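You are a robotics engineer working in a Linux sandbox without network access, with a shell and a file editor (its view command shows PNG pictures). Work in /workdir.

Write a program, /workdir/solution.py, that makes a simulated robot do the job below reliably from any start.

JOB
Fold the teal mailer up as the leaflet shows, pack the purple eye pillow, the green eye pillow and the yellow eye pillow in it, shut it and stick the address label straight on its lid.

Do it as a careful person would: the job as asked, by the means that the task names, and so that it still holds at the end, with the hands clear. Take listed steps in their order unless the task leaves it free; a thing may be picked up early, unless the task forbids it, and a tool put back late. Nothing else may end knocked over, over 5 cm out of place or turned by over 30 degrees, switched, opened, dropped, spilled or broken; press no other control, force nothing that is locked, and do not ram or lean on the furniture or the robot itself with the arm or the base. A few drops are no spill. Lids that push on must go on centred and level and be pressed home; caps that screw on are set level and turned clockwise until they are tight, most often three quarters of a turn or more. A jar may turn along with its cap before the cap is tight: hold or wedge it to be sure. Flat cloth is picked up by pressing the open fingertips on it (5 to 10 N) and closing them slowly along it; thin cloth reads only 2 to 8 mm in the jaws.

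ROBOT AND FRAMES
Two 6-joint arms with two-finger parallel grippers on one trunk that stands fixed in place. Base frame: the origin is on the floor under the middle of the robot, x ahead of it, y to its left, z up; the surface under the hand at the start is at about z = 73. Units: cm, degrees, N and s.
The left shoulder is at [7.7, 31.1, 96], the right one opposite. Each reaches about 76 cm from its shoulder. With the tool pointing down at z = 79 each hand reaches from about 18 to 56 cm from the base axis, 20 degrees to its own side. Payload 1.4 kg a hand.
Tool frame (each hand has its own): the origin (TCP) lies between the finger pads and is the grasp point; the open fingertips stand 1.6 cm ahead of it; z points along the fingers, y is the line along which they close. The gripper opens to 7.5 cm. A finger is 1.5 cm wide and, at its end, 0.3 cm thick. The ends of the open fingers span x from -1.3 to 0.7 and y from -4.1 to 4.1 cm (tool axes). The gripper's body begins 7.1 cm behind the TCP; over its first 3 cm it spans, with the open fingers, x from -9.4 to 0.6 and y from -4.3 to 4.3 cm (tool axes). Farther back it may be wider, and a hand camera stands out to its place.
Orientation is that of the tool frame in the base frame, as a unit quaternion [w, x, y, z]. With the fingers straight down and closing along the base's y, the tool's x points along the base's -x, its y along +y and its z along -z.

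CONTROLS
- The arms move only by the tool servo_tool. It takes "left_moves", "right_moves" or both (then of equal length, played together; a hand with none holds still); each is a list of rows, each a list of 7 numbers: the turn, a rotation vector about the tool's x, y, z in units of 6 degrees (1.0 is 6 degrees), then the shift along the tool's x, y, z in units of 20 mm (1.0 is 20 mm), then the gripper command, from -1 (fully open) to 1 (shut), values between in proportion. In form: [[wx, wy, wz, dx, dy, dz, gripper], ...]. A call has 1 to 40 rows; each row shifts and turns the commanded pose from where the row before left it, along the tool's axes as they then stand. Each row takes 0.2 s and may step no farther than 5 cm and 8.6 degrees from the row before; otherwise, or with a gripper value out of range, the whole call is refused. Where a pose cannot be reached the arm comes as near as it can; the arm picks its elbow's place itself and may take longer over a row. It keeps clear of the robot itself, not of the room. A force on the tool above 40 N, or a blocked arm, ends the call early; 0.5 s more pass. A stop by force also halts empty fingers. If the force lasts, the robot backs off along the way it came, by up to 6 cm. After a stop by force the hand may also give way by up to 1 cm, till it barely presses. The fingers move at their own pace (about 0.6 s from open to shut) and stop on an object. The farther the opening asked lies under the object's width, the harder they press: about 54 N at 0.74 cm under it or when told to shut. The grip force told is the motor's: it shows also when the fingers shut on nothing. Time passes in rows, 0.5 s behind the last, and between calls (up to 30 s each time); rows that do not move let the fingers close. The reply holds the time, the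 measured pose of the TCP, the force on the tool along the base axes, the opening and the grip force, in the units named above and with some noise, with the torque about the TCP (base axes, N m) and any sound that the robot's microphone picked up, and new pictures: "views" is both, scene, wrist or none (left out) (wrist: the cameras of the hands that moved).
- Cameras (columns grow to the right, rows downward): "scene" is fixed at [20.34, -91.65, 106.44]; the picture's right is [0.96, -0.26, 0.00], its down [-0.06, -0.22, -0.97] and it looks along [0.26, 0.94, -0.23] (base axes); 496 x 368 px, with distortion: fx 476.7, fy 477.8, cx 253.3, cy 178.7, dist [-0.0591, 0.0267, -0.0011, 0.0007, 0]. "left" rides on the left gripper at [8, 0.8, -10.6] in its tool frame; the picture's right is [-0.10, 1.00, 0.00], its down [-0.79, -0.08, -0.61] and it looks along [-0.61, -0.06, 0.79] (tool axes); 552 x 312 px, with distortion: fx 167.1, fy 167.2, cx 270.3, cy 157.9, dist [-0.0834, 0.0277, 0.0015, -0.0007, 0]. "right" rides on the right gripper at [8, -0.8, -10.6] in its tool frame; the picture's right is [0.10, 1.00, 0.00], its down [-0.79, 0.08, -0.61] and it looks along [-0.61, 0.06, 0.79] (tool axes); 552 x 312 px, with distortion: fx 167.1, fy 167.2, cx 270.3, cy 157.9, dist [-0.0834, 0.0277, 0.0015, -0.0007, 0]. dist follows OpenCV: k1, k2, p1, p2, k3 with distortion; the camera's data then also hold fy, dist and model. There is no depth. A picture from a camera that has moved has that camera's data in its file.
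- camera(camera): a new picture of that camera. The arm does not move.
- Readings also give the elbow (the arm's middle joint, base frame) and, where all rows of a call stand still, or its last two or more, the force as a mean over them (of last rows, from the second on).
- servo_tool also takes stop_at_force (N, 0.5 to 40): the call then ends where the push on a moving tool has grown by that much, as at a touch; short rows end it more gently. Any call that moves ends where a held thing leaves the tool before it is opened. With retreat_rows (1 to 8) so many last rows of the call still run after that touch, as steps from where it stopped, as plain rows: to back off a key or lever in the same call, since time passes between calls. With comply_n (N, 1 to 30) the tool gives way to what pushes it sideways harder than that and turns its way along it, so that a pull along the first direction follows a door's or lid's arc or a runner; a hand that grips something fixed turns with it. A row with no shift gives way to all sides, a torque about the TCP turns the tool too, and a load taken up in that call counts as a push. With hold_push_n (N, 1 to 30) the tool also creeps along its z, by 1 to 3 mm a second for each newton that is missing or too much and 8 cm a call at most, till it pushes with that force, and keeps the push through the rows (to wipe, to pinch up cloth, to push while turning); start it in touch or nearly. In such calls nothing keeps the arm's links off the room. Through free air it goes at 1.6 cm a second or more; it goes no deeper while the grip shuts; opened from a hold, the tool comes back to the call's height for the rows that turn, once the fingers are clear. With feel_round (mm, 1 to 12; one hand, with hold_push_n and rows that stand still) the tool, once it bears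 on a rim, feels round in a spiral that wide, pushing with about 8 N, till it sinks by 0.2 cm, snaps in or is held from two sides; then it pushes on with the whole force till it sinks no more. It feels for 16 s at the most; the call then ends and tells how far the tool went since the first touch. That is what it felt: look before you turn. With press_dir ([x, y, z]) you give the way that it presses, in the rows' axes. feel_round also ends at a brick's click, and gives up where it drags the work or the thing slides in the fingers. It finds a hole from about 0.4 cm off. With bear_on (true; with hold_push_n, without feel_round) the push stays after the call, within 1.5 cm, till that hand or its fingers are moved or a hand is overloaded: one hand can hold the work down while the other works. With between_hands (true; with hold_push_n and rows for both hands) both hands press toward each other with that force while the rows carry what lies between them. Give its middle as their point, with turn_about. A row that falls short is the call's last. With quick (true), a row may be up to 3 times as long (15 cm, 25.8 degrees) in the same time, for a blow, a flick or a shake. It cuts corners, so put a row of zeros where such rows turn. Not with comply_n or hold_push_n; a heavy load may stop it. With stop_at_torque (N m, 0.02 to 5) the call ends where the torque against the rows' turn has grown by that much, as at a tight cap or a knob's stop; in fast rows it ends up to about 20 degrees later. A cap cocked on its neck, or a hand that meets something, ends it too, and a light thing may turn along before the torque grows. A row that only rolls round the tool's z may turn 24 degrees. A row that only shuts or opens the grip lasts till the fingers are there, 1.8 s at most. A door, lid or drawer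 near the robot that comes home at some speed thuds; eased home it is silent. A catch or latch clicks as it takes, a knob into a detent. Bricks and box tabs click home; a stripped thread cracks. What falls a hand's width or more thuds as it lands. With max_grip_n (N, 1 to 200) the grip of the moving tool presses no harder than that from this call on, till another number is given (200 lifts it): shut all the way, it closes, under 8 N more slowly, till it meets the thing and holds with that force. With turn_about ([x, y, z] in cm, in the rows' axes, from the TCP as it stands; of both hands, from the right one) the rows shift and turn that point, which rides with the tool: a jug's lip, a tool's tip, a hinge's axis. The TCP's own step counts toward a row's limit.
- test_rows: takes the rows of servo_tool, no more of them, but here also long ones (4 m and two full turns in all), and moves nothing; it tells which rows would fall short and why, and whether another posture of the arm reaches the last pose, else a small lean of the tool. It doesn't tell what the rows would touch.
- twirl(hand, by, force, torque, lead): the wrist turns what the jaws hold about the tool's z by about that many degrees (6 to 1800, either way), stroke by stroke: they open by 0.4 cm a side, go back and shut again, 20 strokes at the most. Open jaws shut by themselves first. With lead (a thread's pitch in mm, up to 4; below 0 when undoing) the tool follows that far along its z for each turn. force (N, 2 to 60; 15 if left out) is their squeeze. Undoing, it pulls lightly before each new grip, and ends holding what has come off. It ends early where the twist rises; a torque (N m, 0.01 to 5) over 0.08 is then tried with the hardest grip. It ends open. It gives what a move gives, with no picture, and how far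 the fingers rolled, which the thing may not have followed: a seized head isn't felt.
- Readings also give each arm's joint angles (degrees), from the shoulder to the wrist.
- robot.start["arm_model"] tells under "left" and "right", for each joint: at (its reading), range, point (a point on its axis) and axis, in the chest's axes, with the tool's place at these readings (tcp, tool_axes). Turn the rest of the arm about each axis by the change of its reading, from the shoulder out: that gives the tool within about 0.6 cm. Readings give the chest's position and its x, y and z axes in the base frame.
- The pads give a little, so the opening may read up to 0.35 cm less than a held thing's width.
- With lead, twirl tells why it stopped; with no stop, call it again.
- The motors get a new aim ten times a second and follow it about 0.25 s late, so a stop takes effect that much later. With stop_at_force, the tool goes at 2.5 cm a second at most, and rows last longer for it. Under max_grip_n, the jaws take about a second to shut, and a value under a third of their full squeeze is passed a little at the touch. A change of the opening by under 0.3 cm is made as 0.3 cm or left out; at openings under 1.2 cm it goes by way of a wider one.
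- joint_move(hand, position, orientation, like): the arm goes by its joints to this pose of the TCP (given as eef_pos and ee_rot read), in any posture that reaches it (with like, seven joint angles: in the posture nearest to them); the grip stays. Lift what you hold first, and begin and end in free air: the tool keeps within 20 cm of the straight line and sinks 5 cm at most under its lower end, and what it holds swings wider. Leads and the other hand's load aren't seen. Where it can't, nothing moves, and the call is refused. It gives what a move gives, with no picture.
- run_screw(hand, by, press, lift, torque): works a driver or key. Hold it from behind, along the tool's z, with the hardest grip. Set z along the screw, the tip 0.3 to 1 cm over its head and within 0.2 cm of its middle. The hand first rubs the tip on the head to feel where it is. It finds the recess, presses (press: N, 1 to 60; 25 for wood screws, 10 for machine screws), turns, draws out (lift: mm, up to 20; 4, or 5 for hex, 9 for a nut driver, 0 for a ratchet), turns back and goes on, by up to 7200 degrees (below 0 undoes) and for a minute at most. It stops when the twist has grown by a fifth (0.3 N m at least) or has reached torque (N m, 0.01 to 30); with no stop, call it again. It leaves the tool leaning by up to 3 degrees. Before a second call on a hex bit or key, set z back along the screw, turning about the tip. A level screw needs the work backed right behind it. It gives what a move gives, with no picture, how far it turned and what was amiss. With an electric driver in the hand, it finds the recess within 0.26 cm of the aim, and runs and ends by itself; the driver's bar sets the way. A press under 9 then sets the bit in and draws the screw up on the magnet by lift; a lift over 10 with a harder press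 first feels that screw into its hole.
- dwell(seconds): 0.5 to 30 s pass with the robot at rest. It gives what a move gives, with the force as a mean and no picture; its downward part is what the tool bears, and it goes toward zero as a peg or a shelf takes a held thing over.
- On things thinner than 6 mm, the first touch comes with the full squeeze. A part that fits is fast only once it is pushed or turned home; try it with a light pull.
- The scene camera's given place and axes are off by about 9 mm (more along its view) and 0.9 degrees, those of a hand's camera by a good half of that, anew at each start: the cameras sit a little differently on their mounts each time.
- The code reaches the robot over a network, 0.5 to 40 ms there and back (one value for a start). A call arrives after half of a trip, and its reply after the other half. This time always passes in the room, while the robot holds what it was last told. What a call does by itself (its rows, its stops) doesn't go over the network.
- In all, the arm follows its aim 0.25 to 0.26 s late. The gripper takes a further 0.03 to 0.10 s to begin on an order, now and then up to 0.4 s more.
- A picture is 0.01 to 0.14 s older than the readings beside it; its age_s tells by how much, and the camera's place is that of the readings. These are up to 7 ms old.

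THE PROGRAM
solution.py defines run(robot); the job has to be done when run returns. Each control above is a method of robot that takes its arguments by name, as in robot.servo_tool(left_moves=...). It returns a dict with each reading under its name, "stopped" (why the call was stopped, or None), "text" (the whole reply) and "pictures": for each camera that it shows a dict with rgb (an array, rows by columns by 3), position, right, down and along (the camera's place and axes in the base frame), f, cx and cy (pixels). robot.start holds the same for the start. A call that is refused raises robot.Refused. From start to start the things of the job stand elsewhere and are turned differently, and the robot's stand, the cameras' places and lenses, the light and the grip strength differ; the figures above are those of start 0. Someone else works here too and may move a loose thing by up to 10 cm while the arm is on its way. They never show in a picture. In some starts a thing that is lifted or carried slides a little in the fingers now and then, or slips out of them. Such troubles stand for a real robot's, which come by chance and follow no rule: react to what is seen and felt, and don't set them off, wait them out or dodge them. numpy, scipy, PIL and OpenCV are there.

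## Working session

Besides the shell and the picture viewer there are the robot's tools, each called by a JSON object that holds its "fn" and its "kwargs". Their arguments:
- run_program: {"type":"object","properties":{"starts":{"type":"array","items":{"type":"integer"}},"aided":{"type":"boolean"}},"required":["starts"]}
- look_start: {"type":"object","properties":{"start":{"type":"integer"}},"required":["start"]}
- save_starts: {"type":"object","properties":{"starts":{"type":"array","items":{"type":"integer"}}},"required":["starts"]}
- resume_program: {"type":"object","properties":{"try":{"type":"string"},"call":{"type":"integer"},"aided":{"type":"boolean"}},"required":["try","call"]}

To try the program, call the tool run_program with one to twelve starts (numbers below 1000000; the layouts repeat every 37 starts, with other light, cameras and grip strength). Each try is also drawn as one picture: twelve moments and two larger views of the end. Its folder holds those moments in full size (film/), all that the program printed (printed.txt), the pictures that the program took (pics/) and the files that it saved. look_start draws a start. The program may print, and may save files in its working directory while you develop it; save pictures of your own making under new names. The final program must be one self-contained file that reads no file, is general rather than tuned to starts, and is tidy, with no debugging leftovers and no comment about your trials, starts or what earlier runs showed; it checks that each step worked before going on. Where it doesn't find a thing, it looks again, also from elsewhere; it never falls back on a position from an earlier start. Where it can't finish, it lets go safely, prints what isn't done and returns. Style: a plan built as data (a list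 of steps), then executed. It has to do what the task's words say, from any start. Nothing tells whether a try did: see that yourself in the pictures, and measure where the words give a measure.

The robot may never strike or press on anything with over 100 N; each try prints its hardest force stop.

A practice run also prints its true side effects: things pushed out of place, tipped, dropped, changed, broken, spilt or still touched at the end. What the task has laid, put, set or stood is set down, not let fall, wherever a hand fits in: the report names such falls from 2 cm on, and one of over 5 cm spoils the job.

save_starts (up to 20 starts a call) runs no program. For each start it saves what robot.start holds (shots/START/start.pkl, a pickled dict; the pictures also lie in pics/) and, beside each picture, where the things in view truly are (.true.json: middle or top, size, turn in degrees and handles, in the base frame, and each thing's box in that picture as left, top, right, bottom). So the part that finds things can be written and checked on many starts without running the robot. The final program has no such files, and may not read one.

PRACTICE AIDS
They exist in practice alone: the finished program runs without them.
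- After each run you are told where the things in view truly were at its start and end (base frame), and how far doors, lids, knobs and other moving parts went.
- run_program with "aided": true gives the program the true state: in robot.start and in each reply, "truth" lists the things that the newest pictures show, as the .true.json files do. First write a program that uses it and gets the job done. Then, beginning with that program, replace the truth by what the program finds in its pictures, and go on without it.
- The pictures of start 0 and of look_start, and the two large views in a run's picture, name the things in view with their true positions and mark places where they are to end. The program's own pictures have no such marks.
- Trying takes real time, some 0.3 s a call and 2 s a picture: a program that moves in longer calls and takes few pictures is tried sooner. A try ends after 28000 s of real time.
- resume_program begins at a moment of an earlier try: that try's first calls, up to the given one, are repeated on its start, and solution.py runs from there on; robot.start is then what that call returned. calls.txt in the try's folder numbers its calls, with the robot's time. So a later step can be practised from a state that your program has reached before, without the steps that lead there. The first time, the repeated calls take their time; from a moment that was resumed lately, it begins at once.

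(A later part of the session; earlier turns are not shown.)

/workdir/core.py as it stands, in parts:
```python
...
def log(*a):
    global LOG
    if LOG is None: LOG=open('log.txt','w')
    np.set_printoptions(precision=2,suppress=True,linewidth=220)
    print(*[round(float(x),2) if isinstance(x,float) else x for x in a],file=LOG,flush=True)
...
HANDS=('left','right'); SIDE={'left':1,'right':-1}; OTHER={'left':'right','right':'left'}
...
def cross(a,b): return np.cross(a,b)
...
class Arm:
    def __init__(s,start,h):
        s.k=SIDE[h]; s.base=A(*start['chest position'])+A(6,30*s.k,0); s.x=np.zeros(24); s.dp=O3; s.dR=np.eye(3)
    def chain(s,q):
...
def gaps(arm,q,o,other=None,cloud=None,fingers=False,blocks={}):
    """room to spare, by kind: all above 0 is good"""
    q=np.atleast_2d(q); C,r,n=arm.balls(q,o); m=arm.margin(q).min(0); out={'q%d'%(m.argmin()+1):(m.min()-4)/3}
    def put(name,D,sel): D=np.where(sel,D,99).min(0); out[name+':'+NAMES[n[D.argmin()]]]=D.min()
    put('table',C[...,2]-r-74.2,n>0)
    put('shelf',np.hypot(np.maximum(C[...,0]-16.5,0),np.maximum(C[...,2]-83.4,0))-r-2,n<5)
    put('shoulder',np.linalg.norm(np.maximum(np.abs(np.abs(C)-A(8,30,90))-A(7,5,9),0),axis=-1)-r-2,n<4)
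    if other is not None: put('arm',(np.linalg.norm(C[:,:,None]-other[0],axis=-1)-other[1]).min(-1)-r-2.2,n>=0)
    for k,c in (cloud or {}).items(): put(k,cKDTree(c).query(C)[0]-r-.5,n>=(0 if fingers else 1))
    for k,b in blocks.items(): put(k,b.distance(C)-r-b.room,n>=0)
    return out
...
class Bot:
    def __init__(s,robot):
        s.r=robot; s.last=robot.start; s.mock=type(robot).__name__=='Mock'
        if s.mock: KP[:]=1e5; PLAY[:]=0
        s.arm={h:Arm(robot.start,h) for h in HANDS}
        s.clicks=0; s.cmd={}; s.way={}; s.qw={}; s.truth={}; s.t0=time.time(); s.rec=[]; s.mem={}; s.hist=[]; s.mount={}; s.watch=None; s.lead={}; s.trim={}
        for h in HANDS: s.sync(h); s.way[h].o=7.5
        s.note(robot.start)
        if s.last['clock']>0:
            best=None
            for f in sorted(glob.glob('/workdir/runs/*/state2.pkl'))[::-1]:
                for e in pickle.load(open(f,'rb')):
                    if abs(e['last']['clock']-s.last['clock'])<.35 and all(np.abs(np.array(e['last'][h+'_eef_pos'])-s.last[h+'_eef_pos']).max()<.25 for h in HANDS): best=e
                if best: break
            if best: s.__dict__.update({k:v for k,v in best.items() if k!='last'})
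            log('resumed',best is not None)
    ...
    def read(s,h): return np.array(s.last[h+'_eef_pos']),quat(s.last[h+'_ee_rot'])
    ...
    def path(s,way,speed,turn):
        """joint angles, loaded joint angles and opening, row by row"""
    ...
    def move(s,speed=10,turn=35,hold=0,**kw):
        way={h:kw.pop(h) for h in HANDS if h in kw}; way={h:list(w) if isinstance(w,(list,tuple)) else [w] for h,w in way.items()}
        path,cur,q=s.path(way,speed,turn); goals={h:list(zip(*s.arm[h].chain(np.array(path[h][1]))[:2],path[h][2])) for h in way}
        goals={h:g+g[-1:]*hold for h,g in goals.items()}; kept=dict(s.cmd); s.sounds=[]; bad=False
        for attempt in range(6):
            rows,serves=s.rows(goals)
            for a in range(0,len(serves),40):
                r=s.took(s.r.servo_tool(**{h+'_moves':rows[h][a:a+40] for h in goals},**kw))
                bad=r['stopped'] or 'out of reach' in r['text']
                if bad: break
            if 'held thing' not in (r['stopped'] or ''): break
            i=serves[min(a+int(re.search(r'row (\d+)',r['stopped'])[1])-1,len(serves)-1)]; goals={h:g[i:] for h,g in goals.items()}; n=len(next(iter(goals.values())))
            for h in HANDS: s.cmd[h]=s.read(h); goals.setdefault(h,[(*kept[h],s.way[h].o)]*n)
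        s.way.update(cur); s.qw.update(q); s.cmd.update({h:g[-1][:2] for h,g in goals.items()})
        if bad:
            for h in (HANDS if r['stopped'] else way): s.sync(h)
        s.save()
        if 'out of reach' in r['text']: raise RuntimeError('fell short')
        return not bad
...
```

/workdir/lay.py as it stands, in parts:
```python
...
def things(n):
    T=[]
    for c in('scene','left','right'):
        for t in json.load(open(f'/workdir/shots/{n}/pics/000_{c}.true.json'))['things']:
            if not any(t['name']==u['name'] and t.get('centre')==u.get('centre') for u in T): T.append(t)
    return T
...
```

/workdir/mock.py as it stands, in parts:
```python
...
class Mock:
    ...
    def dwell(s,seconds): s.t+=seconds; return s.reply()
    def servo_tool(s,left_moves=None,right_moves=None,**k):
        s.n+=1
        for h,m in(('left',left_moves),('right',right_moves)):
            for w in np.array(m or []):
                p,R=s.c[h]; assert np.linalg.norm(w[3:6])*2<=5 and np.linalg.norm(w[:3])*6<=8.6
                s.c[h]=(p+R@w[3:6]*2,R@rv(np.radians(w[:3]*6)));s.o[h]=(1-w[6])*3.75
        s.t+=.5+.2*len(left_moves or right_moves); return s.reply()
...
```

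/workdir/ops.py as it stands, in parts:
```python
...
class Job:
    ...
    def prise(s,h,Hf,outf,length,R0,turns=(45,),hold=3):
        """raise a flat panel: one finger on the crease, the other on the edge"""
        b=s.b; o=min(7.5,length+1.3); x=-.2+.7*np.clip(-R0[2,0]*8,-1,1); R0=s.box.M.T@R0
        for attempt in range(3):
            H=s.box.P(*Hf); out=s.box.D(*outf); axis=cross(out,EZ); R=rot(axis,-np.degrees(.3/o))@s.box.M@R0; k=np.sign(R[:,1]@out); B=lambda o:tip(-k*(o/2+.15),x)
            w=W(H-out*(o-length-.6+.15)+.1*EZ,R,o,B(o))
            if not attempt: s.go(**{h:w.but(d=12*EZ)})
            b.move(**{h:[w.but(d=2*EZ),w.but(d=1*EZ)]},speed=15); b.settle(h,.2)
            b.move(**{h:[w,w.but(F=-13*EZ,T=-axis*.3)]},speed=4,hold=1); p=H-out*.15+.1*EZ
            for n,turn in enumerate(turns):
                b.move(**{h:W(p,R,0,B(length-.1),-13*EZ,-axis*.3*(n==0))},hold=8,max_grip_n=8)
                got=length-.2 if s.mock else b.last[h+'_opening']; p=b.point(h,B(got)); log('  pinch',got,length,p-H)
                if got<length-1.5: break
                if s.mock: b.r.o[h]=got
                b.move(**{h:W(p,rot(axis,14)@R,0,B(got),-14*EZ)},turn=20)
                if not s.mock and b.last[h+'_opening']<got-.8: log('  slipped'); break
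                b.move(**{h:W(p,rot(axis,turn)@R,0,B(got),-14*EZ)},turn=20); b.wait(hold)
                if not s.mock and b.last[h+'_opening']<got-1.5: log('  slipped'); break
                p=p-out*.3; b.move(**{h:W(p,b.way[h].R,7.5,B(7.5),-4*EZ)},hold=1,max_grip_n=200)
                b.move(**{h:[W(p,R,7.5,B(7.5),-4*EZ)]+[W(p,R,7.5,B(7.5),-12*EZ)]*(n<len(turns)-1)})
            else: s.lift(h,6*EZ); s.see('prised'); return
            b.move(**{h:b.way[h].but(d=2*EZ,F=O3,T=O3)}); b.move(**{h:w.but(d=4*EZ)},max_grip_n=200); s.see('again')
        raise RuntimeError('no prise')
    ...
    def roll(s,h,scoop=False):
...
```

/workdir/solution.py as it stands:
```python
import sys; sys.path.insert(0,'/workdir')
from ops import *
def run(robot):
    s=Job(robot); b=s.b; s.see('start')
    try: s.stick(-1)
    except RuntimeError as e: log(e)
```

```bash
mkdir -p /workdir/src; cd /workdir/src; cat > 1_geometry.py <<'E'
"""Fold the teal mailer, pack the three eye pillows in it, shut it and label it.

The flat mailer first serves as a calibration pattern for the arms and cameras. From then on a hinged model of the
card is fitted to the pictures after each step. Lengths are in cm, angles in degrees and forces in N.
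"""
import copy
import itertools
import re

import cv2
import numpy as np
from scipy.optimize import minimize
from scipy.spatial import cKDTree
from scipy.spatial.transform import Rotation

TABLE = 73.0
LEFT, RIGHT = HANDS = 'left', 'right'
SIDE = {LEFT: 1, RIGHT: -1}
OTHER = {LEFT: RIGHT, RIGHT: LEFT}
EX, EY, EZ = np.eye(3)
ZERO = np.zeros(3)
DOWN = np.diag([-1., 1, -1])


class Trouble(Exception):
    """A step did not work."""


# ---------------------------------------------------------------- geometry

def vec(*values):
    return np.array(values, float)


def sind(a):
    return np.sin(np.radians(a))


def cosd(a):
    return np.cos(np.radians(a))


def norm(v):
    return np.linalg.norm(v, axis=-1)


def unit(v):
    v = np.asarray(v, float)
    return v / (norm(v)[..., None] + 1e-12)


def wrap(a, period=360):
    return (a + period / 2) % period - period / 2


def ramp(x, *pairs):
    """The polyline through x0, y0, x1, y1, ... at x."""
    return np.interp(x, pairs[::2], pairs[1::2])


def from_rotvec(v):
    return Rotation.from_rotvec(np.array(v, float)).as_matrix()


def to_rotvec(R):
    return Rotation.from_matrix(R).as_rotvec()


def rot(axis, degrees):
    return from_rotvec(np.multiply.outer(np.radians(degrees), unit(axis)))


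def flip(R):
    return np.swapaxes(R, -1, -2)


def apply(R, v):
    return (R @ np.asarray(v, float)[..., None])[..., 0]


def frame(z, x=None, y=None):
    """The orientation with this z axis whose x (or y) axis lies nearest to the one given."""
    z = unit(z)
    y = unit(np.cross(z, x) if y is None else y - z * (y @ z))
    return np.column_stack([np.cross(y, z), y, z])


def tip(y=0., x=-.2):
    """A point at the end of the fingers, in the tool frame."""
    return vec(x, y, 1.6)


class Way:
    """A waypoint: the tool point `at` is at p, with orientation R and opening o, exerting force F and torque T."""

    def __init__(self, p, R, o=None, at=ZERO, F=ZERO, T=ZERO, joint=False, card=None):
        self.p, self.R, self.o, self.at, self.F, self.T = p, R, o, at, F, T
        self.joint = joint
        self.card = card or {}

    def point(self, at=ZERO):
        return self.p + self.R @ (at - self.at)

    def but(self, shift=ZERO, **changes):
        way = copy.copy(self)
        way.__dict__.update({'p': self.p + shift, 'joint': False, **changes})
        return way

    def slack(self, shift=ZERO, **changes):
        return self.but(shift, F=ZERO, T=ZERO, card={}, **changes)

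    def turned(self, about, R):
        return self.but(p=about + R @ (self.p - about), R=R @ self.R)


class Block:
    """An obstacle, to be passed at a distance of `room`."""

    def __init__(self, centre, yaw, size, room=1.):
        self.centre, self.yaw, self.half, self.room = vec(*centre), yaw, vec(*size) / 2, room
        self.R = rot(EZ, yaw)

    def distance(self, points):
        d = np.abs((points - self.centre) @ self.R) - self.half
        return norm(np.maximum(d, 0)) + np.minimum(d.max(-1), 0)


E
cat > 2_arms.py <<'E'
# ---------------------------------------------------------------- the arms

STIFFNESS = vec(80, 80, 80, 10, 10, 10)
PLAY = vec(.22, .32, .3, .28, .3, .25)
RANGE = vec((-148, 173), (-88, 118), (22, 175), (-88, 88), (2, 178), (-118, 118))
UPPER, FORE, LINK, WRIST = 26.4, vec(-6, 0, 24.5), 7.39, vec(4.4, 0, 16.63)
FINGER, PALM, MOTOR, CAMERA, JOINT, FOREARM, UPPER_ARM = range(7)
# Spread of the errors of joint zeros, tool shift and turn, shoulder shift and turn, and joint scales.
ERROR_SPREAD = np.repeat([3, .1, .3, .7, .6, .8], [6, 3, 3, 3, 3, 6])


def hand_balls(opening, side):
    """Balls (x, y, z, radius, part) that fill the hand, in the tool frame."""
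    balls = []
    for z, back, thick in ((1.3, -.9, .35), (0, -1.6, .6), (-1.5, -2.6, 1), (-3, -4, 1.4), (-4.5, -5.6, 1.9),
                           (-6, -7.6, 2.4)):
        r = max(thick / 2, .3)
        balls += [(x, k * (opening + thick) / 2, z, r, FINGER)
                  for k in (-1, 1) for x in np.linspace(back + r, .6 - r, max(2, int((.6 - back) / 1.2)))]
    balls += [(x, y, -8.6, 1.6, PALM) for x in (-7.9, -5.5, -3.3, -.9) for y in (-3.3, -1.1, 1.1, 3.3)]
    balls += [(-4.4, 0, z, 3, MOTOR) for z in (-12, -14.5, -17, -19)]
    balls += [(x, 0, -11, 1, CAMERA) for x in (0, 2, 4, 6)] + [(8.5, .8 * side, -11.2, 1.8, CAMERA)]
    return np.array(balls)


class Arm:
    """Kinematics of one arm, both as its motors read it and as it truly stands."""

    def __init__(self, chest, hand):
        self.side = SIDE[hand]
        self.base = vec(*chest) + vec(6, 30 * self.side, 0)
        self.errors = np.zeros(len(ERROR_SPREAD))

    def chain(self, q):
        """Tool place and orientation as read, and a point on and the direction of each joint's axis."""
        q, k = np.moveaxis(q, -1, 0), self.side
        R1 = rot(EZ, -k * q[0])
        R2, R3, R4 = (R1 @ rot(EY, a) for a in np.cumsum(q[1:4], 0))
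        R = R4 @ rot(EX, k * (90 - q[4])) @ rot(EZ, -k * q[5])
        P2 = self.base + 2 * R1[..., 0]
        P3 = P2 + UPPER * R2[..., 2]
        P4 = P3 + R3 @ FORE
        P5 = P4 + LINK * R4[..., 2]
        points = np.stack([P2 * 0 + self.base, P2, P3, P4, P5, P5], -2)
        axes = np.stack([-k * R1[..., 2], R1[..., 1], R1[..., 1], R1[..., 1], -k * R4[..., 0], -k * R[..., 2]], -2)
        return P5 + R @ WRIST, R, points, axes

    def inverse(self, p, R):
        """The joint angles at which the tool is read at this pose."""
        C, k, fore = p - R @ WRIST - self.base, self.side, norm(FORE)
        yaw = np.degrees(np.arctan2(C[..., 1], C[..., 0]))
        M = rot(EZ, -yaw) @ R
        pitch = np.degrees(np.arctan2(M[..., 0, 2], M[..., 2, 2]) + np.pi / 4) % 360 - 45
        r, z = norm(C[..., :2]) - 2 - LINK * sind(pitch), C[..., 2] - LINK * cosd(pitch)
        bend = np.arccos(np.clip((r * r + z * z - UPPER ** 2 - fore ** 2) / (2 * UPPER * fore), -1, 1))
        q2 = np.degrees(np.arctan2(r, z) - np.arctan2(fore * np.sin(bend), UPPER + fore * np.cos(bend)))
        q3 = np.degrees(bend - np.arctan2(FORE[0], FORE[2]))
        q5 = 90 + k * np.degrees(np.arcsin(np.clip(M[..., 1, 2], -1, 1)))
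        q6 = -k * np.degrees(np.arctan2(M[..., 1, 0], M[..., 1, 1]))
        return np.stack([-k * yaw, q2, q3, pitch - q2 - q3, q5, q6], -1)

    def true(self, q, errors=None):
        """Where the tool truly is at these joint readings."""
        e = self.errors if errors is None else errors
        p, R = self.chain(q + e[:6] + e[18:] * (q - vec(30, 40, 95, 40, 90, 0)) / 57)[:2]
        lean, foot = from_rotvec(np.radians(e[15:18])), self.base - 4.1 * EZ
        R = lean @ R
        return foot + e[12:15] + (p - foot) @ lean.T + R @ e[6:9], R @ from_rotvec(np.radians(e[9:12]))

    def solve(self, p, R):
        """The joint readings at which the tool truly has this pose."""
        aim_p, aim_R = p, R
        for _ in range(5):
            q = self.inverse(aim_p, aim_R)
            got_p, got_R = self.true(q)
            aim_p, aim_R = aim_p + p - got_p, R @ flip(got_R) @ aim_R
        return q

    def nearest(self, p, R, at=ZERO):
        """As solve, but within the joints' ranges: the tool point `at` keeps its place and the orientation gives."""
        q, low, high = self.solve(p, R), RANGE[:, 0] + 2.5, RANGE[:, 1] - 2.5
        if ((q >= low) & (q <= high)).all():
            return q
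        for _ in range(12):
            q = np.clip(q, low, high)
            (got_p, got_R), (points, axes) = self.true(q), self.chain(q)[2:]
            place = got_p + got_R @ at
            miss = np.concatenate([p + R @ at - place, 2 * to_rotvec(R @ flip(got_R))], -1)
            J = np.concatenate([np.cross(axes, place[..., None, :] - points), 2 * axes], -1)
            free = np.ones(q.shape, bool)
            for _ in range(3):
                K = J * free[..., None]
                step = np.linalg.solve(K @ flip(K) + .02 * np.eye(6), K @ miss[..., None])[..., 0]
                free &= ~((q <= low) & (step < 0) | (q >= high) & (step > 0))
            q = q + np.clip(np.degrees(step) * free, -15, 15)
        return np.clip(q, low, high)

    def joints(self, way):
        return self.nearest(way.point(), way.R, way.at)

    def miss(self, q, way):
        """By how many cm and degrees the tool misses a waypoint."""
        p, R = self.true(q)
        return norm(way.p - p - R @ way.at), np.degrees(norm(to_rotvec(way.R @ R.T)))

    @staticmethod
    def margin(q):
        return np.minimum(q - RANGE[:, 0], RANGE[:, 1] - q).min(-1)

    def sag(self, q, way, share):
        """How far the soft joints must be commanded beyond q to exert that share of a waypoint's load."""
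        p, R, points, axes = self.chain(q)
        levers = np.cross(axes, (p + R @ way.at)[..., None, :] - points) / 100
        return np.degrees((levers @ way.F + axes @ way.T) * share / STIFFNESS)

    def balls(self, q, opening):
        """Centres, radii and parts of balls that fill the arm."""
        p, R = self.true(q)
        points, axes = (np.moveaxis(a, -2, 0)[..., None, :] for a in self.chain(q)[2:])
        hand, t = hand_balls(opening, self.side), np.linspace(0, 1, 8)[:, None]
        along = unit(points[3] - points[2])
        knee = points[2] + along * 1.4 + np.cross(along, axes[2]) * 5.8
        centres = [p[..., None, :] + hand[:, :3] @ flip(R), points[4] + self.side * 5.45 * axes[4], points[3],
                   knee + (points[3] - knee) * t, points[1] + (points[2] - points[1]) * t]
        return (np.concatenate(centres, -2), np.r_[hand[:, 3], 3.4, 4, [3.3] * 8, [3.8] * 8],
                np.r_[hand[:, 4], JOINT, JOINT, [FOREARM] * 8, [UPPER_ARM] * 8])


def clearance(balls, other=None, card=None, blocks=None, fingers=False):
    """Room to spare at each posture, by obstacle. The fingers may touch the card unless `fingers` is set."""
    C, r, part = balls
    room = {'table': np.where(part > FINGER, C[..., 2] - 1.2, 999) - TABLE,
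            'shelf': np.hypot(np.maximum(C[..., 0] - 16.5, 0), np.maximum(C[..., 2] - 83.4, 0)) - 1.8,
            'shoulder': norm(np.maximum(np.abs(np.abs(C) - vec(8, 30, 90)) - vec(7, 5, 9), 0)) - 1.2}
    room['shelf'][..., part >= FOREARM] = room['shoulder'][..., part >= JOINT] = 99
    if other is not None:
        room['arm'] = (norm(C[..., None, :] - other[0]) - other[1]).min(-1) - 2.2
    if card is not None:
        room['card'] = np.where(fingers | (part > FINGER), card.query(C)[0] - .5, 99)
    for name, block in (blocks or {}).items():
        room[name] = block.distance(C) - block.room
    return {name: (d - r).min(-1) for name, d in room.items()}


class Driver:
    """Leads the arms through waypoints, allowing for their calibration, softness and friction."""

    def __init__(self, robot):
        self.robot, self.last, self.clicks = robot, robot.start, 0
        self.arm = {h: Arm(robot.start['chest position'], h) for h in HANDS}
        self.command, self.way, self.aim, self.lead, self.trim = {}, {}, {}, {}, {}
        for h in HANDS:
            self.restart(h, self.opening(h))

    def reading(self, h):
        return vec(*self.last[h + '_eef_pos']), Rotation.from_quat(np.roll(self.last[h + '_ee_rot'], -1)).as_matrix()

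    def q(self, h):
        return self.arm[h].inverse(*self.reading(h))

    def pose(self, h):
        return self.arm[h].true(self.q(h))

    def point(self, h, at):
        p, R = self.pose(h)
        return p + R @ at

    def opening(self, h):
        return self.last[h + '_opening']

    def balls(self, h):
        return self.arm[h].balls(self.q(h), self.opening(h))

    def restart(self, h, opening):
        """Go on from where the arm is."""
        self.command[h], self.aim[h], self.way[h] = self.reading(h), self.q(h), Way(*self.pose(h), opening)
        self.lead[h], self.trim[h] = np.zeros(6), np.zeros(6)

    def recalibrate(self, h, errors):
        self.arm[h].errors = errors
        self.way[h] = Way(*self.arm[h].true(self.aim[h]), self.way[h].o)

    def heard(self, reply):
        self.last = reply
        self.clicks += reply['text'].count('click')
        return reply

    def wait(self, seconds):
        self.heard(self.robot.dwell(seconds=seconds))

    def leg(self, h, end, q_end, rows):
        """The poses to command, row by row, on the way to the next waypoint."""
        arm, start, t = self.arm[h], self.way[h], np.arange(1, rows + 1)[:, None] / rows
        if end.joint:
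            Q, self.trim[h] = self.aim[h] + (q_end - self.aim[h]) * t, np.zeros(6)
        else:
            R = start.R @ from_rotvec(to_rotvec(start.R.T @ end.R) * t)
            Q = arm.nearest(start.point(end.at) * (1 - t) + end.p * t - R @ end.at, R, end.at)
        lead = []
        for step in np.diff(Q, axis=0, prepend=[self.aim[h]]):
            self.lead[h] = np.clip(self.lead[h] + 1.5 * step, -PLAY, PLAY)
            lead.append(self.lead[h])
        self.way[h], self.aim[h] = end, q_end
        places, turns = arm.chain(Q + lead + self.trim[h] + arm.sag(Q, start, 1 - t) + arm.sag(Q, end, t))[:2]
        return [(p, R, end.o) for p, R in zip(places, turns)]

    def goals(self, ways, speed, turn):
        ends = {h: [self.arm[h].joints(w) for w in ws] for h, ws in ways.items()}
        for h, ws in ways.items():
            if any((self.arm[h].miss(q, w) > vec(1.5, 25)).any() for q, w in zip(ends[h], ws)):
                raise Trouble(f'the {h} hand cannot reach')
        goals = {h: [] for h in ways}
        for i in range(len(next(iter(ways.values())))):
            seconds = .2
            for h, ws in ways.items():
                a, b = self.way[h], ws[i]
                seconds = max(seconds, np.abs(ends[h][i] - self.aim[h]).max() / max(turn, 40), norm(b.F - a.F) / 20,
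                              norm(b.p - a.point(b.at)) / speed, np.degrees(norm(to_rotvec(a.R.T @ b.R))) / turn)
            for h, ws in ways.items():
                end = ws[i].but(o=self.way[h].o if ws[i].o is None else ws[i].o, joint=ws[i].joint)
                goals[h] += self.leg(h, end, ends[h][i], int(np.ceil(seconds * 5 - 1e-3)))
        return goals

    def rows(self, goals):
        """The servo rows that lead through these commanded poses, and the goal that each row serves."""
        rows, now, serves = {h: [] for h in goals}, dict(self.command), []
        for i in range(len(next(iter(goals.values())))):
            steps = {h: (g[i][0] - now[h][0], to_rotvec(now[h][1].T @ g[i][1])) for h, g in goals.items()}
            n = int(max(max(norm(d) / 4.8, np.degrees(norm(w)) / 8.4) for d, w in steps.values())) + 1
            serves += [i] * n
            for h, (d, w) in steps.items():
                grip = np.clip(1 - goals[h][i][2] / 3.75, -1, 1)
                rows[h] += [np.r_[np.degrees(w) / 6 / n, d @ now[h][1] @ from_rotvec(w * j / n) / n / 2, grip].tolist()
                            for j in range(n)]
                now[h] = goals[h][i][:2]
        return rows, serves

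    def move(self, ways, speed=10, turn=35, hold=0, grip=None):
        """Move one hand, or both together, through a waypoint or a list of them."""
        ways = {h: w if isinstance(w, list) else [w] for h, w in ways.items()}
        goals = {h: g + g[-1:] * hold for h, g in self.goals(ways, speed, turn).items()}
        options, before = {'max_grip_n': grip} if grip else {}, dict(self.command)
        for _ in range(6):
            rows, serves = self.rows(goals)
            for first in range(0, len(serves), 40):
                part = {h + '_moves': r[first:first + 40] for h, r in rows.items()}
                reply = self.heard(self.robot.servo_tool(**part, **options))
                stop = reply['stopped'] or ('a pose is out of reach' if 'out of reach' in reply['text'] else '')
                if stop:
                    break
            if not stop:
                self.command.update({h: g[-1][:2] for h, g in goals.items()})
                return
            row = re.search(r'row (\d+)', stop)
            if 'held thing' not in stop or not row:
                break
            # Card that is let go of on purpose ends the call too: play the remaining rows.
            done = serves[min(first + int(row[1]) - 1, len(serves) - 1)]
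            goals = {h: g[done:] for h, g in goals.items()}
            remaining = len(next(iter(goals.values())))
            for h in HANDS:
                self.command[h] = self.reading(h)
                goals.setdefault(h, [(*before[h], self.way[h].o)] * remaining)
        for h in HANDS:
            self.restart(h, self.way[h].o)
        raise Trouble(stop)

    def settle(self, h, tolerance=.15):
        """Trim away what the hand has come to rest off its waypoint."""
        way = self.way[h]
        for _ in range(3):
            miss, twist = self.arm[h].miss(self.q(h), Way(*self.arm[h].true(self.aim[h])))
            if miss < tolerance and twist < 6 * tolerance:
                break
            self.trim[h] = self.trim[h] + self.aim[h] - self.q(h)
            self.move({h: way.but()})


E
cat > 3_card.py <<'E'
# ---------------------------------------------------------------- the mailer

def card_panels():
    """Parent, a point of the crease, the direction away from it and the outline of each panel of the flat card.

    The origin is the middle of the base; u runs from its front to its back and v to the left.
    """
    def mirrored(half):
        return half + [(u, -v) for u, v in half[::-1]]

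    panels = {'base': (None, None, None, mirrored([(-6.65, 10.8), (6.65, 10.8)])),
              'front': ('base', (-6.65, 0), (-1, 0), mirrored([(-6.65, 10.45), (-13.12, 10.45)])),
              'back': ('base', (6.65, 0), (1, 0), mirrored([(6.65, 10.45), (13.16, 10.45)])),
              'lid': ('back', (13.16, 0), (1, 0), mirrored([(13.16, 9.7), (26.1, 9.7)])),
              'tuck': ('lid', (26.1, 0), (1, 0), mirrored([(26.1, 9.3), (30.3, 9.1), (31.28, 8.67), (31.88, 7.6)]))}
    ear = [(6.9, 10.5), (6.9, 16.1), (7.3, 16.52), (11.3, 16.52), (12.78, 14.1), (12.92, 10.5)]
    wing = [(13.3, 9.7), (14.3, 11.88), (16.5, 13.82), (18.7, 15.04), (23.3, 15.04), (25.2, 9.7)]
    for h, k in SIDE.items():
        for name, parent, v, outline in (
                ('front ear', 'front', 10.5, [(-u, v) for u, v in ear]), ('back ear', 'back', 10.5, ear),
                ('outer', 'base', 10.8, [(-6.7, 10.8), (-6.7, 17.33), (6.7, 17.33), (6.7, 10.8)]),
                ('top', f'{h} outer', 17.33, [(-6.43, 17.33), (-6.43, 18.01), (6.43, 18.01), (6.43, 17.33)]),
                ('inner', f'{h} top', 18.01, [(-6.43, 18.01), (-6.18, 24.27), (6.18, 24.27), (6.43, 18.01)]),
                ('wing', 'lid', 9.7, wing)):
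            panels[f'{h} {name}'] = parent, (0, k * v), (0, k), [(u, k * v) for u, v in outline]
    return panels


def outline_samples():
    """Points along the panels' edges: their panel, place, outward direction and the crease that they lie on."""
    samples = []
    for i, (name, (_, _, _, outline)) in enumerate(PANELS.items()):
        outline = vec(*outline)
        for a, b in zip(outline, np.roll(outline, -1, 0)):
            length, along = norm(b - a), unit(b - a)
            out = vec(along[1], -along[0]) * np.sign((a - outline.mean(0)) @ vec(along[1], -along[0]))
            on = [j for j, (other, (parent, point, away, _)) in enumerate(PANELS.items())
                  if parent and name in (parent, other) and abs(out @ away) > .99 and abs((a - point) @ away) < .2]
            for t in np.linspace(.4, length - .4, int(length / .7)) if length > 1.2 else ():
                u, v = a + t * along
                notch_or_tab = u < -13 and abs(v) < 1.4 or abs(v) > 24 and 2.1 < abs(u) < 5
                if not notch_or_tab:
                    samples.append((i, (u, v, 0), (*out, 0), on[0] if on else -1))
    return [np.array(column) for column in zip(*samples)]


def panel_grid(outline):
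    outline = np.float32(outline)
    us, vs = (np.linspace(a, b, int((b - a) / .7) + 2) for a, b in zip(outline.min(0), outline.max(0)))
    return vec(*[(u, v, 0) for u in us for v in vs if cv2.pointPolygonTest(outline, (float(u), float(v)), True) > -.1])


def ancestors(name):
    return [name] + ancestors(PANELS[name][0]) if name else []


PANELS = card_panels()
NAMES = list(PANELS)
CORNERS = vec(*[[(*o[min(i, len(o) - 1)], 0) for i in range(8)] for *_, o in PANELS.values()])
CARRIES = np.array([[hinge in ancestors(name) for hinge in NAMES] for name in NAMES])
GRIDS = {name: panel_grid(panel[3]) for name, panel in PANELS.items()}
EDGE_PANEL, EDGE_POINT, EDGE_OUT, EDGE_CREASE = outline_samples()


def crease(angle, length, rest=0):
    """The moment, in N cm, that holds a crease of this length at this angle."""
    return length / 42 * np.clip(angle - rest, 0, .33 * angle + 10.7)


class Card:
    """The mailer's place on the table and the angle of each crease."""

    def __init__(self, x, y, yaw):
        self.centre, self.yaw = vec(x, y, TABLE), yaw
        self.angle = dict.fromkeys(PANELS, 0.)

    def copy(self, place=None, angles=()):
        card = Card(*(place if place is not None else self.place()))
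        card.angle = {**self.angle, **dict(angles)}
        return card

    def place(self):
        return vec(*self.centre[:2], self.yaw)

    def axes(self):
        return rot(EZ, self.yaw)

    def towards(self, u, v, z=0):
        return vec(u * cosd(self.yaw) - v * sind(self.yaw), u * sind(self.yaw) + v * cosd(self.yaw), z)

    def at(self, u, v, z=0):
        return self.centre + self.towards(u, v, z)

    def ori(self, tilt=0, lean=0, roll=0):
        """Fingers down, with the wrist tilted along u and leaning along v, and all that turned by roll."""
        return rot(EZ, self.yaw + roll) @ rot(EX, -lean) @ rot(EY, tilt) @ DOWN

    def frames(self, angles=()):
        """For each panel the rotation and shift that take the flat card's coordinates to the base frame."""
        angle, frames = {**self.angle, **dict(angles)}, {'base': (self.axes(), self.centre + .15 * EZ)}
        for name, (parent, point, away, _) in list(PANELS.items())[1:]:
            (R, t), turn, point = frames[parent], rot((away[1], -away[0], 0), angle[name]), vec(*point, 0)
            frames[name] = R @ turn, t + R @ (point - turn @ point)
        return frames

    def on(self, name, u, v, w=0, angles=()):
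        R, t = self.frames(angles)[name]
        return t + R @ vec(u, v, w)

    def corners(self):
        R, t = (np.array(a) for a in zip(*self.frames().values()))
        return t[:, None] + CORNERS @ flip(R)

    def cloud(self):
        return np.vstack([t + GRIDS[name] @ R.T for name, (R, t) in self.frames().items()])

    def raised(self):
        """A search tree of the points that stand off the table, or None."""
        points = self.cloud()
        points = points[points[:, 2] > TABLE + .8]
        return cKDTree(points) if len(points) else None


E
```

```text
(no output)
```

```bash
cd /workdir/src; cat > 4_sight.py <<'E'
# ---------------------------------------------------------------- seeing the mailer

def sample(image, pixels):
    x, y = np.float32(np.moveaxis(pixels, -1, 0))
    return cv2.remap(image, x, y, cv2.INTER_LINEAR, borderMode=cv2.BORDER_REPLICATE)


def tealness(rgb):
    return (np.minimum(rgb[..., 1], 1.15 * rgb[..., 2]) - rgb[..., 0]) / (rgb.mean(-1) + 15)


def pose_spread(shift, turn):
    return np.diag(np.repeat([shift, turn], 3) ** 2.)


class View:
    """A picture, its camera's pose, the covariance of that pose and the balls of the robot that may hide things."""

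    def __init__(self, picture, p, R, covariance, balls):
        self.rgb = cv2.GaussianBlur(np.float32(picture['rgb']), (0, 0), .5)
        self.focus, self.middle = vec(picture['f'], picture['fy']), vec(picture['cx'], picture['cy'])
        self.distortion, self.size = vec(*picture['dist']), vec(*self.rgb.shape[1::-1])
        self.p, self.R, self.covariance, self.balls = p, R, covariance, balls
        self.coarse = None

    def moved(self, error):
        view = copy.copy(self)
        view.p, view.R = self.p + error[:3], from_rotvec(np.radians(error[3:])) @ self.R
        view.coarse = None
        return view

    def project(self, points):
        X = (points - self.p) @ self.R
        x, y = np.moveaxis(X[..., :2] / np.maximum(X[..., 2:], .01), -1, 0)
        r, (k1, k2, p1, p2, k3) = np.minimum(x * x + y * y, 6), self.distortion
        scale = 1 + r * (k1 + r * (k2 + r * k3))
        return np.stack([x * scale + 2 * p1 * x * y + p2 * (r + 2 * x * x),
                         y * scale + p1 * (r + 2 * y * y) + 2 * p2 * x * y], -1) * self.focus + self.middle

    def rays(self, pixels):
        plane = (np.reshape(pixels, (-1, 1, 2)) - self.middle) / self.focus
        plane = cv2.undistortPointsIter(plane, np.eye(3), self.distortion, None, None, (3, 40, 1e-9))[:, 0]
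        return unit(np.c_[plane, np.ones(len(plane))]) @ self.R.T

    def hidden(self, rays, distance):
        """Whether the robot stands in these rays before that distance."""
        centres, radii = self.balls[0] - self.p, self.balls[1] + .35
        along = rays @ centres.T
        near = (along > 0) & (norm(centres) ** 2 - along ** 2 < radii ** 2) & (norm(centres) > radii + 2.5)
        return (near & (along - radii < np.reshape(distance, (-1, 1)))).any(1)

    def shows(self, points):
        pixels = self.project(points)
        inside = ((pixels > 4) & (pixels < self.size - 5)).all(-1) & ((points - self.p) @ self.R[:, 2] > 4)
        inside[inside] = ~self.hidden(unit(points[inside] - self.p), norm(points[inside] - self.p))
        return inside

    def evidence(self):
        """A coarse fan of rays, each with +1 if it shows teal, -1 if it shows something else, 0 if unknown."""
        if self.coarse is None:
            step = 3 if self.focus[0] > 250 else 4
            pixels = np.mgrid[2:self.size[0] - 2:step, 2:self.size[1] - 2:step].transpose(1, 2, 0)
            rgb, rays = sample(self.rgb, pixels).reshape(-1, 3), self.rays(pixels)
            vote = np.clip((tealness(rgb) - .14) / .12, -1, 1)
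            vote[(rgb.min(1) > 235) | (rgb.max(1) < 14) | self.hidden(rays, 999) & (vote < .99)] = 0
            self.coarse = rays[vote != 0], vote[vote != 0]
        return self.coarse


def pierced(corners, eye, rays):
    """For each ray from the eye, which of the panels it passes through."""
    spokes = corners - eye
    fences = np.cross(spokes, np.roll(spokes, -1, 1))
    fences *= np.sign((fences.sum(1) * spokes.mean(1)).sum(-1))[:, None, None]
    inside = np.float32(fences.reshape(-1, 3)) @ np.float32(rays.T) >= 0
    return inside.reshape(len(corners), 8, -1).all(1).T


def depth(corners, normals, eye, rays):
    """How far each ray runs to the card, and the panel that it meets."""
    reach = ((corners[:, 0] - eye) * normals).sum(1) / (rays @ normals.T + 1e-9)
    reach = np.where(pierced(corners, eye, rays), reach, np.inf)
    return reach.min(1), reach.argmin(1)


class Cover:
    """Scores how well a card covers what is teal around a place, and nothing else."""

    def __init__(self, views, around, radius):
        self.fans = []
        for view in views:
            rays, votes = view.evidence()
            near = norm(np.cross(rays, around - view.p)) < radius
            self.fans.append((view.p, rays[near], votes[near]))

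    def score(self, card):
        corners = card.corners()
        return sum(votes @ pierced(corners, eye, rays).any(1) for eye, rays, votes in self.fans if len(rays))

    def best_place(self, card, step):
        start = card.place()
        found = minimize(lambda place: -self.score(card.copy(place)), start, method='Nelder-Mead',
                         options={'initial_simplex': start + np.r_[[ZERO], np.diag([step, step, 3 * step])],
                                  'xatol': .15, 'fatol': 5, 'maxfev': 90})
        return card.copy(found.x)

    def best_angle(self, card, name, low, high):
        """The crease's angle by the outline; it stays as it is unless another is clearly better."""
        angles = np.r_[card.angle[name], np.arange(low, high, 4.)]
        scores = vec(*[self.score(card.copy(angles={name: a})) for a in angles])
        return angles[(scores - np.abs(angles - angles[0]) * .25 - 3 * (angles != angles[0])).argmax()]


def visible_edges(card, view):
    """The card's edges as a view should show them: pixel, normal, whether card lies beyond, and derivatives."""
    frames, corners = card.frames(), card.corners()
    R, t = (np.array(a) for a in zip(*frames.values()))
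    points, out = t[EDGE_PANEL] + apply(R[EDGE_PANEL], EDGE_POINT), apply(R[EDGE_PANEL], EDGE_OUT)
    sight, normal = unit(points - view.p), R[EDGE_PANEL, :, 2]
    bent = np.abs(vec(*card.angle.values(), 90))[EDGE_CREASE] > 25
    keep = bent & view.shows(points)
    keep[keep] = depth(corners, R[..., 2], view.p, sight[keep])[0] > norm(points[keep] - view.p) - .25
    points, out, sight, normal, panel = (a[keep] for a in (points, out, sight, normal, EDGE_PANEL))
    facing, distance = (normal * sight).sum(1), norm(points - view.p)
    across = unit(np.cross(np.cross(normal, out), sight))
    across *= np.sign((across * out).sum(1))[:, None]
    points = points - normal * (np.sign(facing) * np.where((out * sight).sum(1) < 0, .05, .12))[:, None]
    gap = np.maximum(.3, 2.5 * distance / view.focus[0])[:, None]
    beyond, met = depth(corners, R[..., 2], view.p, unit(points + gap * across - view.p))
    within = depth(corners, R[..., 2], view.p, unit(points - gap * across - view.p))[0]
    backed = np.isfinite(beyond)
    flush = backed & (np.abs((R[met, :, 2] * normal).sum(1)) > .9)
    keep = np.isfinite(within) & ~flush & (np.abs(facing) > .08)
    points, across, panel, backed, tangent = (a[keep] for a in (points, across, panel, backed, np.cross(normal, out)))
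    pixels = view.project(points)
    slope = np.stack([view.project(points + 1e-3 * e) - pixels for e in np.eye(3)], -1) * 1e3
    normals = unit(apply(slope, tangent))[:, ::-1] * (1, -1)
    normals *= np.sign((normals * apply(slope, across)).sum(1))[:, None]
    gradient = apply(flip(slope), normals)

    def turning(about):
        return np.radians(np.cross(points - about, gradient))

    by_card = [gradient[:, 0], gradient[:, 1], turning(card.centre)[:, 2]]
    for i, (name, (_, point, away, _)) in list(enumerate(PANELS.items()))[1:]:
        by_card.append(CARRIES[panel, i] * (turning(t[i] + R[i] @ vec(*point, 0)) @ R[i] @ vec(away[1], -away[0], 0)))
    return pixels, normals, backed, np.column_stack(by_card), -np.c_[gradient, turning(view.p)]


def find_edges(view, pixels, normals, backed, doubt):
    """How far along its normal each edge is found, and whether it is."""
    reach = int(min(3 * doubt.max(initial=0), 45)) + 6
    s = np.arange(-reach, reach + .1, .5)
    rgb = sample(view.rgb, pixels[:, None] + normals[:, None] * s[:, None])
    teal, shade = tealness(rgb), np.log(rgb[..., 1] + 12)
    inner, outer = np.minimum(teal[:, :-12], teal[:, 2:-10]), teal[:, 10:-2]
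    rim = np.clip((teal[:, 4:-8] - teal[:, 8:-4]) / (np.abs(inner) + .3), 0, 2) * (outer < .5 * inner - .03)
    fold = np.clip(np.abs(shade[:, 4:-8] - shade[:, 8:-4]) * 2, 0, 2)
    strength = np.where(backed[:, None], fold, rim) * (inner > .12)
    score = np.minimum(strength, .5 + .2 * strength) * np.exp(-.5 * (s[6:-6] / (1.5 * doubt[:, None] + 1.5)) ** 2)
    rows, best = np.arange(len(pixels))[:, None], score.argmax(1)[:, None]
    mixed = np.where(backed[:, None], rgb[..., 1], rgb[..., 1] + rgb[..., 2] - 2 * rgb[..., 0])
    mixed = mixed[rows, best + 6 + np.arange(-4, 5)]
    share = np.clip((mixed - mixed[:, -1:]) / (mixed[:, :1] - mixed[:, -1:] + 1e-6), 0, 1)
    return s[best[:, 0] + 6] + (share.sum(1) - 4.5) * .5, score.max(1, initial=0) > .15


class Fit:
    """Fits the card's place and creases, and the poses of the cameras, to the edges in some views."""

    def __init__(self, card, views, spread):
        """spread: how far x, y, yaw and each crease may be off."""
        n = len(spread)
        prior = np.diag(np.r_[np.square(spread), np.zeros(6 * len(views))])
        for i, view in enumerate(views):
            prior[n + 6 * i:n + 6 * i + 6, n + 6 * i:n + 6 * i + 6] = view.covariance
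        x, covariance, stiffness = np.zeros(len(prior)), prior, np.linalg.inv(prior)
        for loose in (0, .25, .08, .02, .005, 0, 0):
            self.pose(card, views, x)
            J, offset, noise, doubt, backed, found = self.observe(n, covariance + loose * prior)
            use = found & (~backed | (doubt < 3))
            step = np.zeros(len(x))
            for width in (1.5, .7, .3, .15):
                miss = offset - J @ step
                weight = use / (1 + (miss / (.8 + width * doubt)) ** 2) ** 2 / noise
                self.information = J.T @ (J * weight[:, None])
                covariance = np.linalg.inv(self.information + stiffness)
                step = covariance @ (J.T @ (weight * offset) - stiffness @ x)
            x = x + step
        self.pose(card, views, x)
        self.covariance, self.errors = covariance, x[n:].reshape(-1, 6)
        self.doubt = dict(zip(['x', 'y', 'yaw'] + NAMES[1:], np.sqrt(np.diag(covariance))))
        self.matched = (found & ~backed & (np.abs(miss) < 1.5)).sum()
        self.share = self.matched / max((~backed).sum(), 1)

    def pose(self, card, views, x):
        n = len(NAMES) + 2
        self.card = card.copy(card.place() + x[:3], {name: card.angle[name] + d for name, d in zip(NAMES[1:], x[3:])})
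        self.views = [view.moved(error) for view, error in zip(views, x[n:].reshape(-1, 6))]

    def observe(self, n, covariance):
        parts = []
        for i, view in enumerate(self.views):
            pixels, normals, backed, by_card, by_camera = visible_edges(self.card, view)
            J = np.zeros((len(pixels), len(covariance)))
            J[:, :n], J[:, n + 6 * i:n + 6 * i + 6] = by_card, by_camera
            doubt = np.sqrt(((J @ covariance) * J).sum(1))
            offset, found = find_edges(view, pixels, normals, backed, doubt) if len(pixels) else (doubt, backed)
            noise = 4 * (.4 ** 2 + (.06 * norm(by_camera[:, :3])) ** 2) * (1 + 3 * backed)
            parts.append((J, offset, noise, doubt, backed, found))
        return [np.concatenate(column) for column in zip(*parts)]


def card_spread(shift, turn, creases=(), others=.01):
    return np.r_[shift, shift, turn, [dict(creases).get(name, others) for name in NAMES[1:]]]


def find_flat(views):
    """Search the whole table for the flat card; None if no teal is in sight."""
    spots = []
    for view in views:
        rays, votes = view.evidence()
        rays = rays[(votes > .5) & (rays[:, 2] < -.2)]
        spots += list((view.p + rays * ((TABLE - view.p[2]) / rays[:, 2:]))[:, :2])
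    spots = vec(*[s for s in spots if 5 < s[0] < 65 and abs(s[1]) < 55])
    if len(spots) < 50:
        return None
    x, y = np.median(spots, 0)
    cover = Cover(views, vec(x, y, TABLE), 50)
    guesses = [Card(x + dx, y + dy, yaw) for dx in (-10, -3, 4) for dy in (-8, 0, 8) for yaw in range(-60, 61, 20)]
    guesses = sorted(guesses, key=cover.score)[-2:]
    return max((cover.best_place(card, 3) for card in guesses), key=cover.score)


E
cd /workdir; cat > build.py <<'E'
import glob,sys
def text(): return ''.join(open(f).read() for f in sorted(glob.glob('/workdir/src/[0-9]*.py'))).rstrip()+'\n'
open('/workdir/prog.py','w').write(text())
if 'final' in sys.argv: open('/workdir/solution.py','w').write(text())
E
python3 build.py; cat > viz.py <<'E'
from prog import *
def draw(card,view,k=2,crop=None):
    im=cv2.resize(np.uint8(view.rgb[...,::-1]),None,fx=k,fy=k,interpolation=cv2.INTER_CUBIC)
    px,n,backed,_,_=visible_edges(card,view)
    if len(px):
        off,found=find_edges(view,px,n,backed,np.zeros(len(px))+.3)
        for p,b,o,f in zip(px,backed,off,found):
            cv2.circle(im,tuple(np.int32((p+.5)*k*16-8)),14,(0,0,255) if not f or abs(o)>1.5 else (255,0,255) if b else (0,255,255),-1,cv2.LINE_AA,4)
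    return im
def sheet(T,cols,size=(552,312),f='/workdir/v/a.png'):
    T=[cv2.resize(t,size,interpolation=cv2.INTER_AREA) for t in T]; T+=[T[0]*0]*(-len(T)%cols)
    cv2.imwrite(f,np.vstack([np.hstack(T[i:i+cols]) for i in range(0,len(T),cols)]))
E
cat > /tmp/t.py <<'E'
import sys; sys.path.insert(0,'/workdir')
from viz import *
import pickle,time
from lay import things
np.set_printoptions(precision=1,suppress=True,linewidth=200)
class R: pass
T=[];out=[]
for n in range(40):
    r=R(); r.start=pickle.load(open(f'/workdir/shots/{n}/start.pkl','rb')); d=Driver(r); m=[t for t in things(n) if t['name']=='teal mailer'][0]
    B=[np.concatenate(c) for c in zip(*[d.balls(h) for h in HANDS])]; t0=time.time()
    V={c:View(p,vec(*p['position']),Rotation.from_matrix(np.column_stack([p['right'],p['down'],p['along']])).as_matrix(),pose_spread(1.2,1.2) if c=='scene' else pose_spread(1.2,3),B) for c,p in r.start['pictures'].items()}
    card=find_flat(list(V.values())); row=f'{n} {card.place()-vec(*m["centre"][:2],m["yaw"]+90)}'
    for c,v in V.items():
        own=Cover([v],card.centre,50).best_place(card,2); f=Fit(own,[v],card_spread(1,2)); row+=f' {f.matched}/{f.share:.2f}'
        if f.share<.75 and f.matched>10: T.append(draw(f.card,f.views[0]))
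    out.append(row)
for i in range(0,40,2): print(out[i].ljust(55),out[i+1])
print(time.time()-t0,len(T)); sheet(T[:9],3)
E
python3 /tmp/t.py
```

```text
0 [-0.1 -1.9  0.2] 215/1.00 173/0.96 169/0.98           1 [0.2 1.8 0.3] 197/0.90 111/0.63 108/0.53
2 [0.7 0.6 2.1] 210/0.97 170/0.99 182/0.96              3 [ 0.3 -0.3 -0. ] 205/0.93 185/0.98 141/0.99
4 [-0.  -0.4 -0.7] 205/0.99 174/0.98 187/0.97           5 [0.9 1.1 0.4] 145/0.83 170/0.96 177/0.95
6 [-1.6 -2.7  0.9] 212/0.99 144/0.94 149/0.99           7 [-0.4 -1.3 -0.1] 212/0.99 162/0.96 109/0.99
8 [ 0.7 -1.4  2. ] 165/0.80 166/0.97 164/0.93           9 [-0.2  0.  -0. ] 219/1.00 171/0.97 159/0.99
10 [-1.1 -0.1 -2.5] 156/0.72 148/0.90 144/0.80          11 [ 0.   0.7 -1.6] 205/1.00 170/0.93 188/1.00
12 [ 0.4 -0.7  1.5] 214/0.99 167/0.98 145/0.94          13 [-1.5 -0.4  1.7] 198/0.92 170/0.96 182/0.97
14 [ 0.   1.2 -0.5] 201/1.00 181/0.94 146/0.91          15 [-1.  -1.6 -0.3] 201/0.93 181/0.98 179/0.95
16 [-0.2 -0.3  0.8] 177/0.80 136/0.99 148/0.95          17 [ 0.8  0.5 -0.3] 143/0.67 159/0.99 152/0.99
18 [ 0.9 -1.9  1.4] 166/0.98 97/0.63 164/0.95           19 [0.  0.6 0.3] 206/0.99 175/0.97 162/0.95
20 [ 0.4  0.3 -1.2] 140/0.80 131/0.87 167/0.86          21 [0.9 1.3 1.2] 200/0.91 138/0.81 182/0.91
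22 [0.8 0.7 0.7] 146/0.70 142/0.94 122/0.92             23 [ 0.9 -0.6  2.3] 214/0.97 164/0.92 164/0.99
24 [-1.3 -1.2 -0.5] 215/1.00 171/0.91 152/0.88          25 [ 0.3 -0.7 -0.1] 199/0.93 139/0.99 116/1.00
26 [-1.   0.8  3.2] 219/1.00 184/0.98 140/0.98          27 [-0.3  1.1 -0.4] 219/1.00 184/0.96 158/0.97
28 [-0.2  1.4 -0.1] 206/0.99 159/0.97 153/0.92          29 [-1.4 -0.6 -0.2] 206/0.98 182/0.95 120/0.95
30 [0.7 0.1 2.3] 213/0.99 158/0.96 143/0.98             31 [ 0.3 -0.7  0.3] 157/0.80 128/0.91 118/0.73
32 [-1.   1.3  1.4] 213/0.99 175/0.90 135/0.79          33 [-0.6  1.2  5.1] 213/0.99 165/0.87 179/0.94
34 [ 0.5 -0.1 -0.9] 205/1.00 183/1.00 161/0.81          35 [-1.4  0.2  0.7] 194/0.92 172/0.97 172/0.93
36 [ 0.3  2.7 -0.3] 167/0.76 140/0.93 150/0.99          37 [-0.4  0.2  1.8] 214/1.00 196/0.98 181/0.97
38 [ 1.5 -1.3  3.1] 177/0.98 149/0.95 113/0.71          39 [-1.5 -0.   3.7] 193/0.91 140/0.88 178/1.00
1.0712671279907227 8
```

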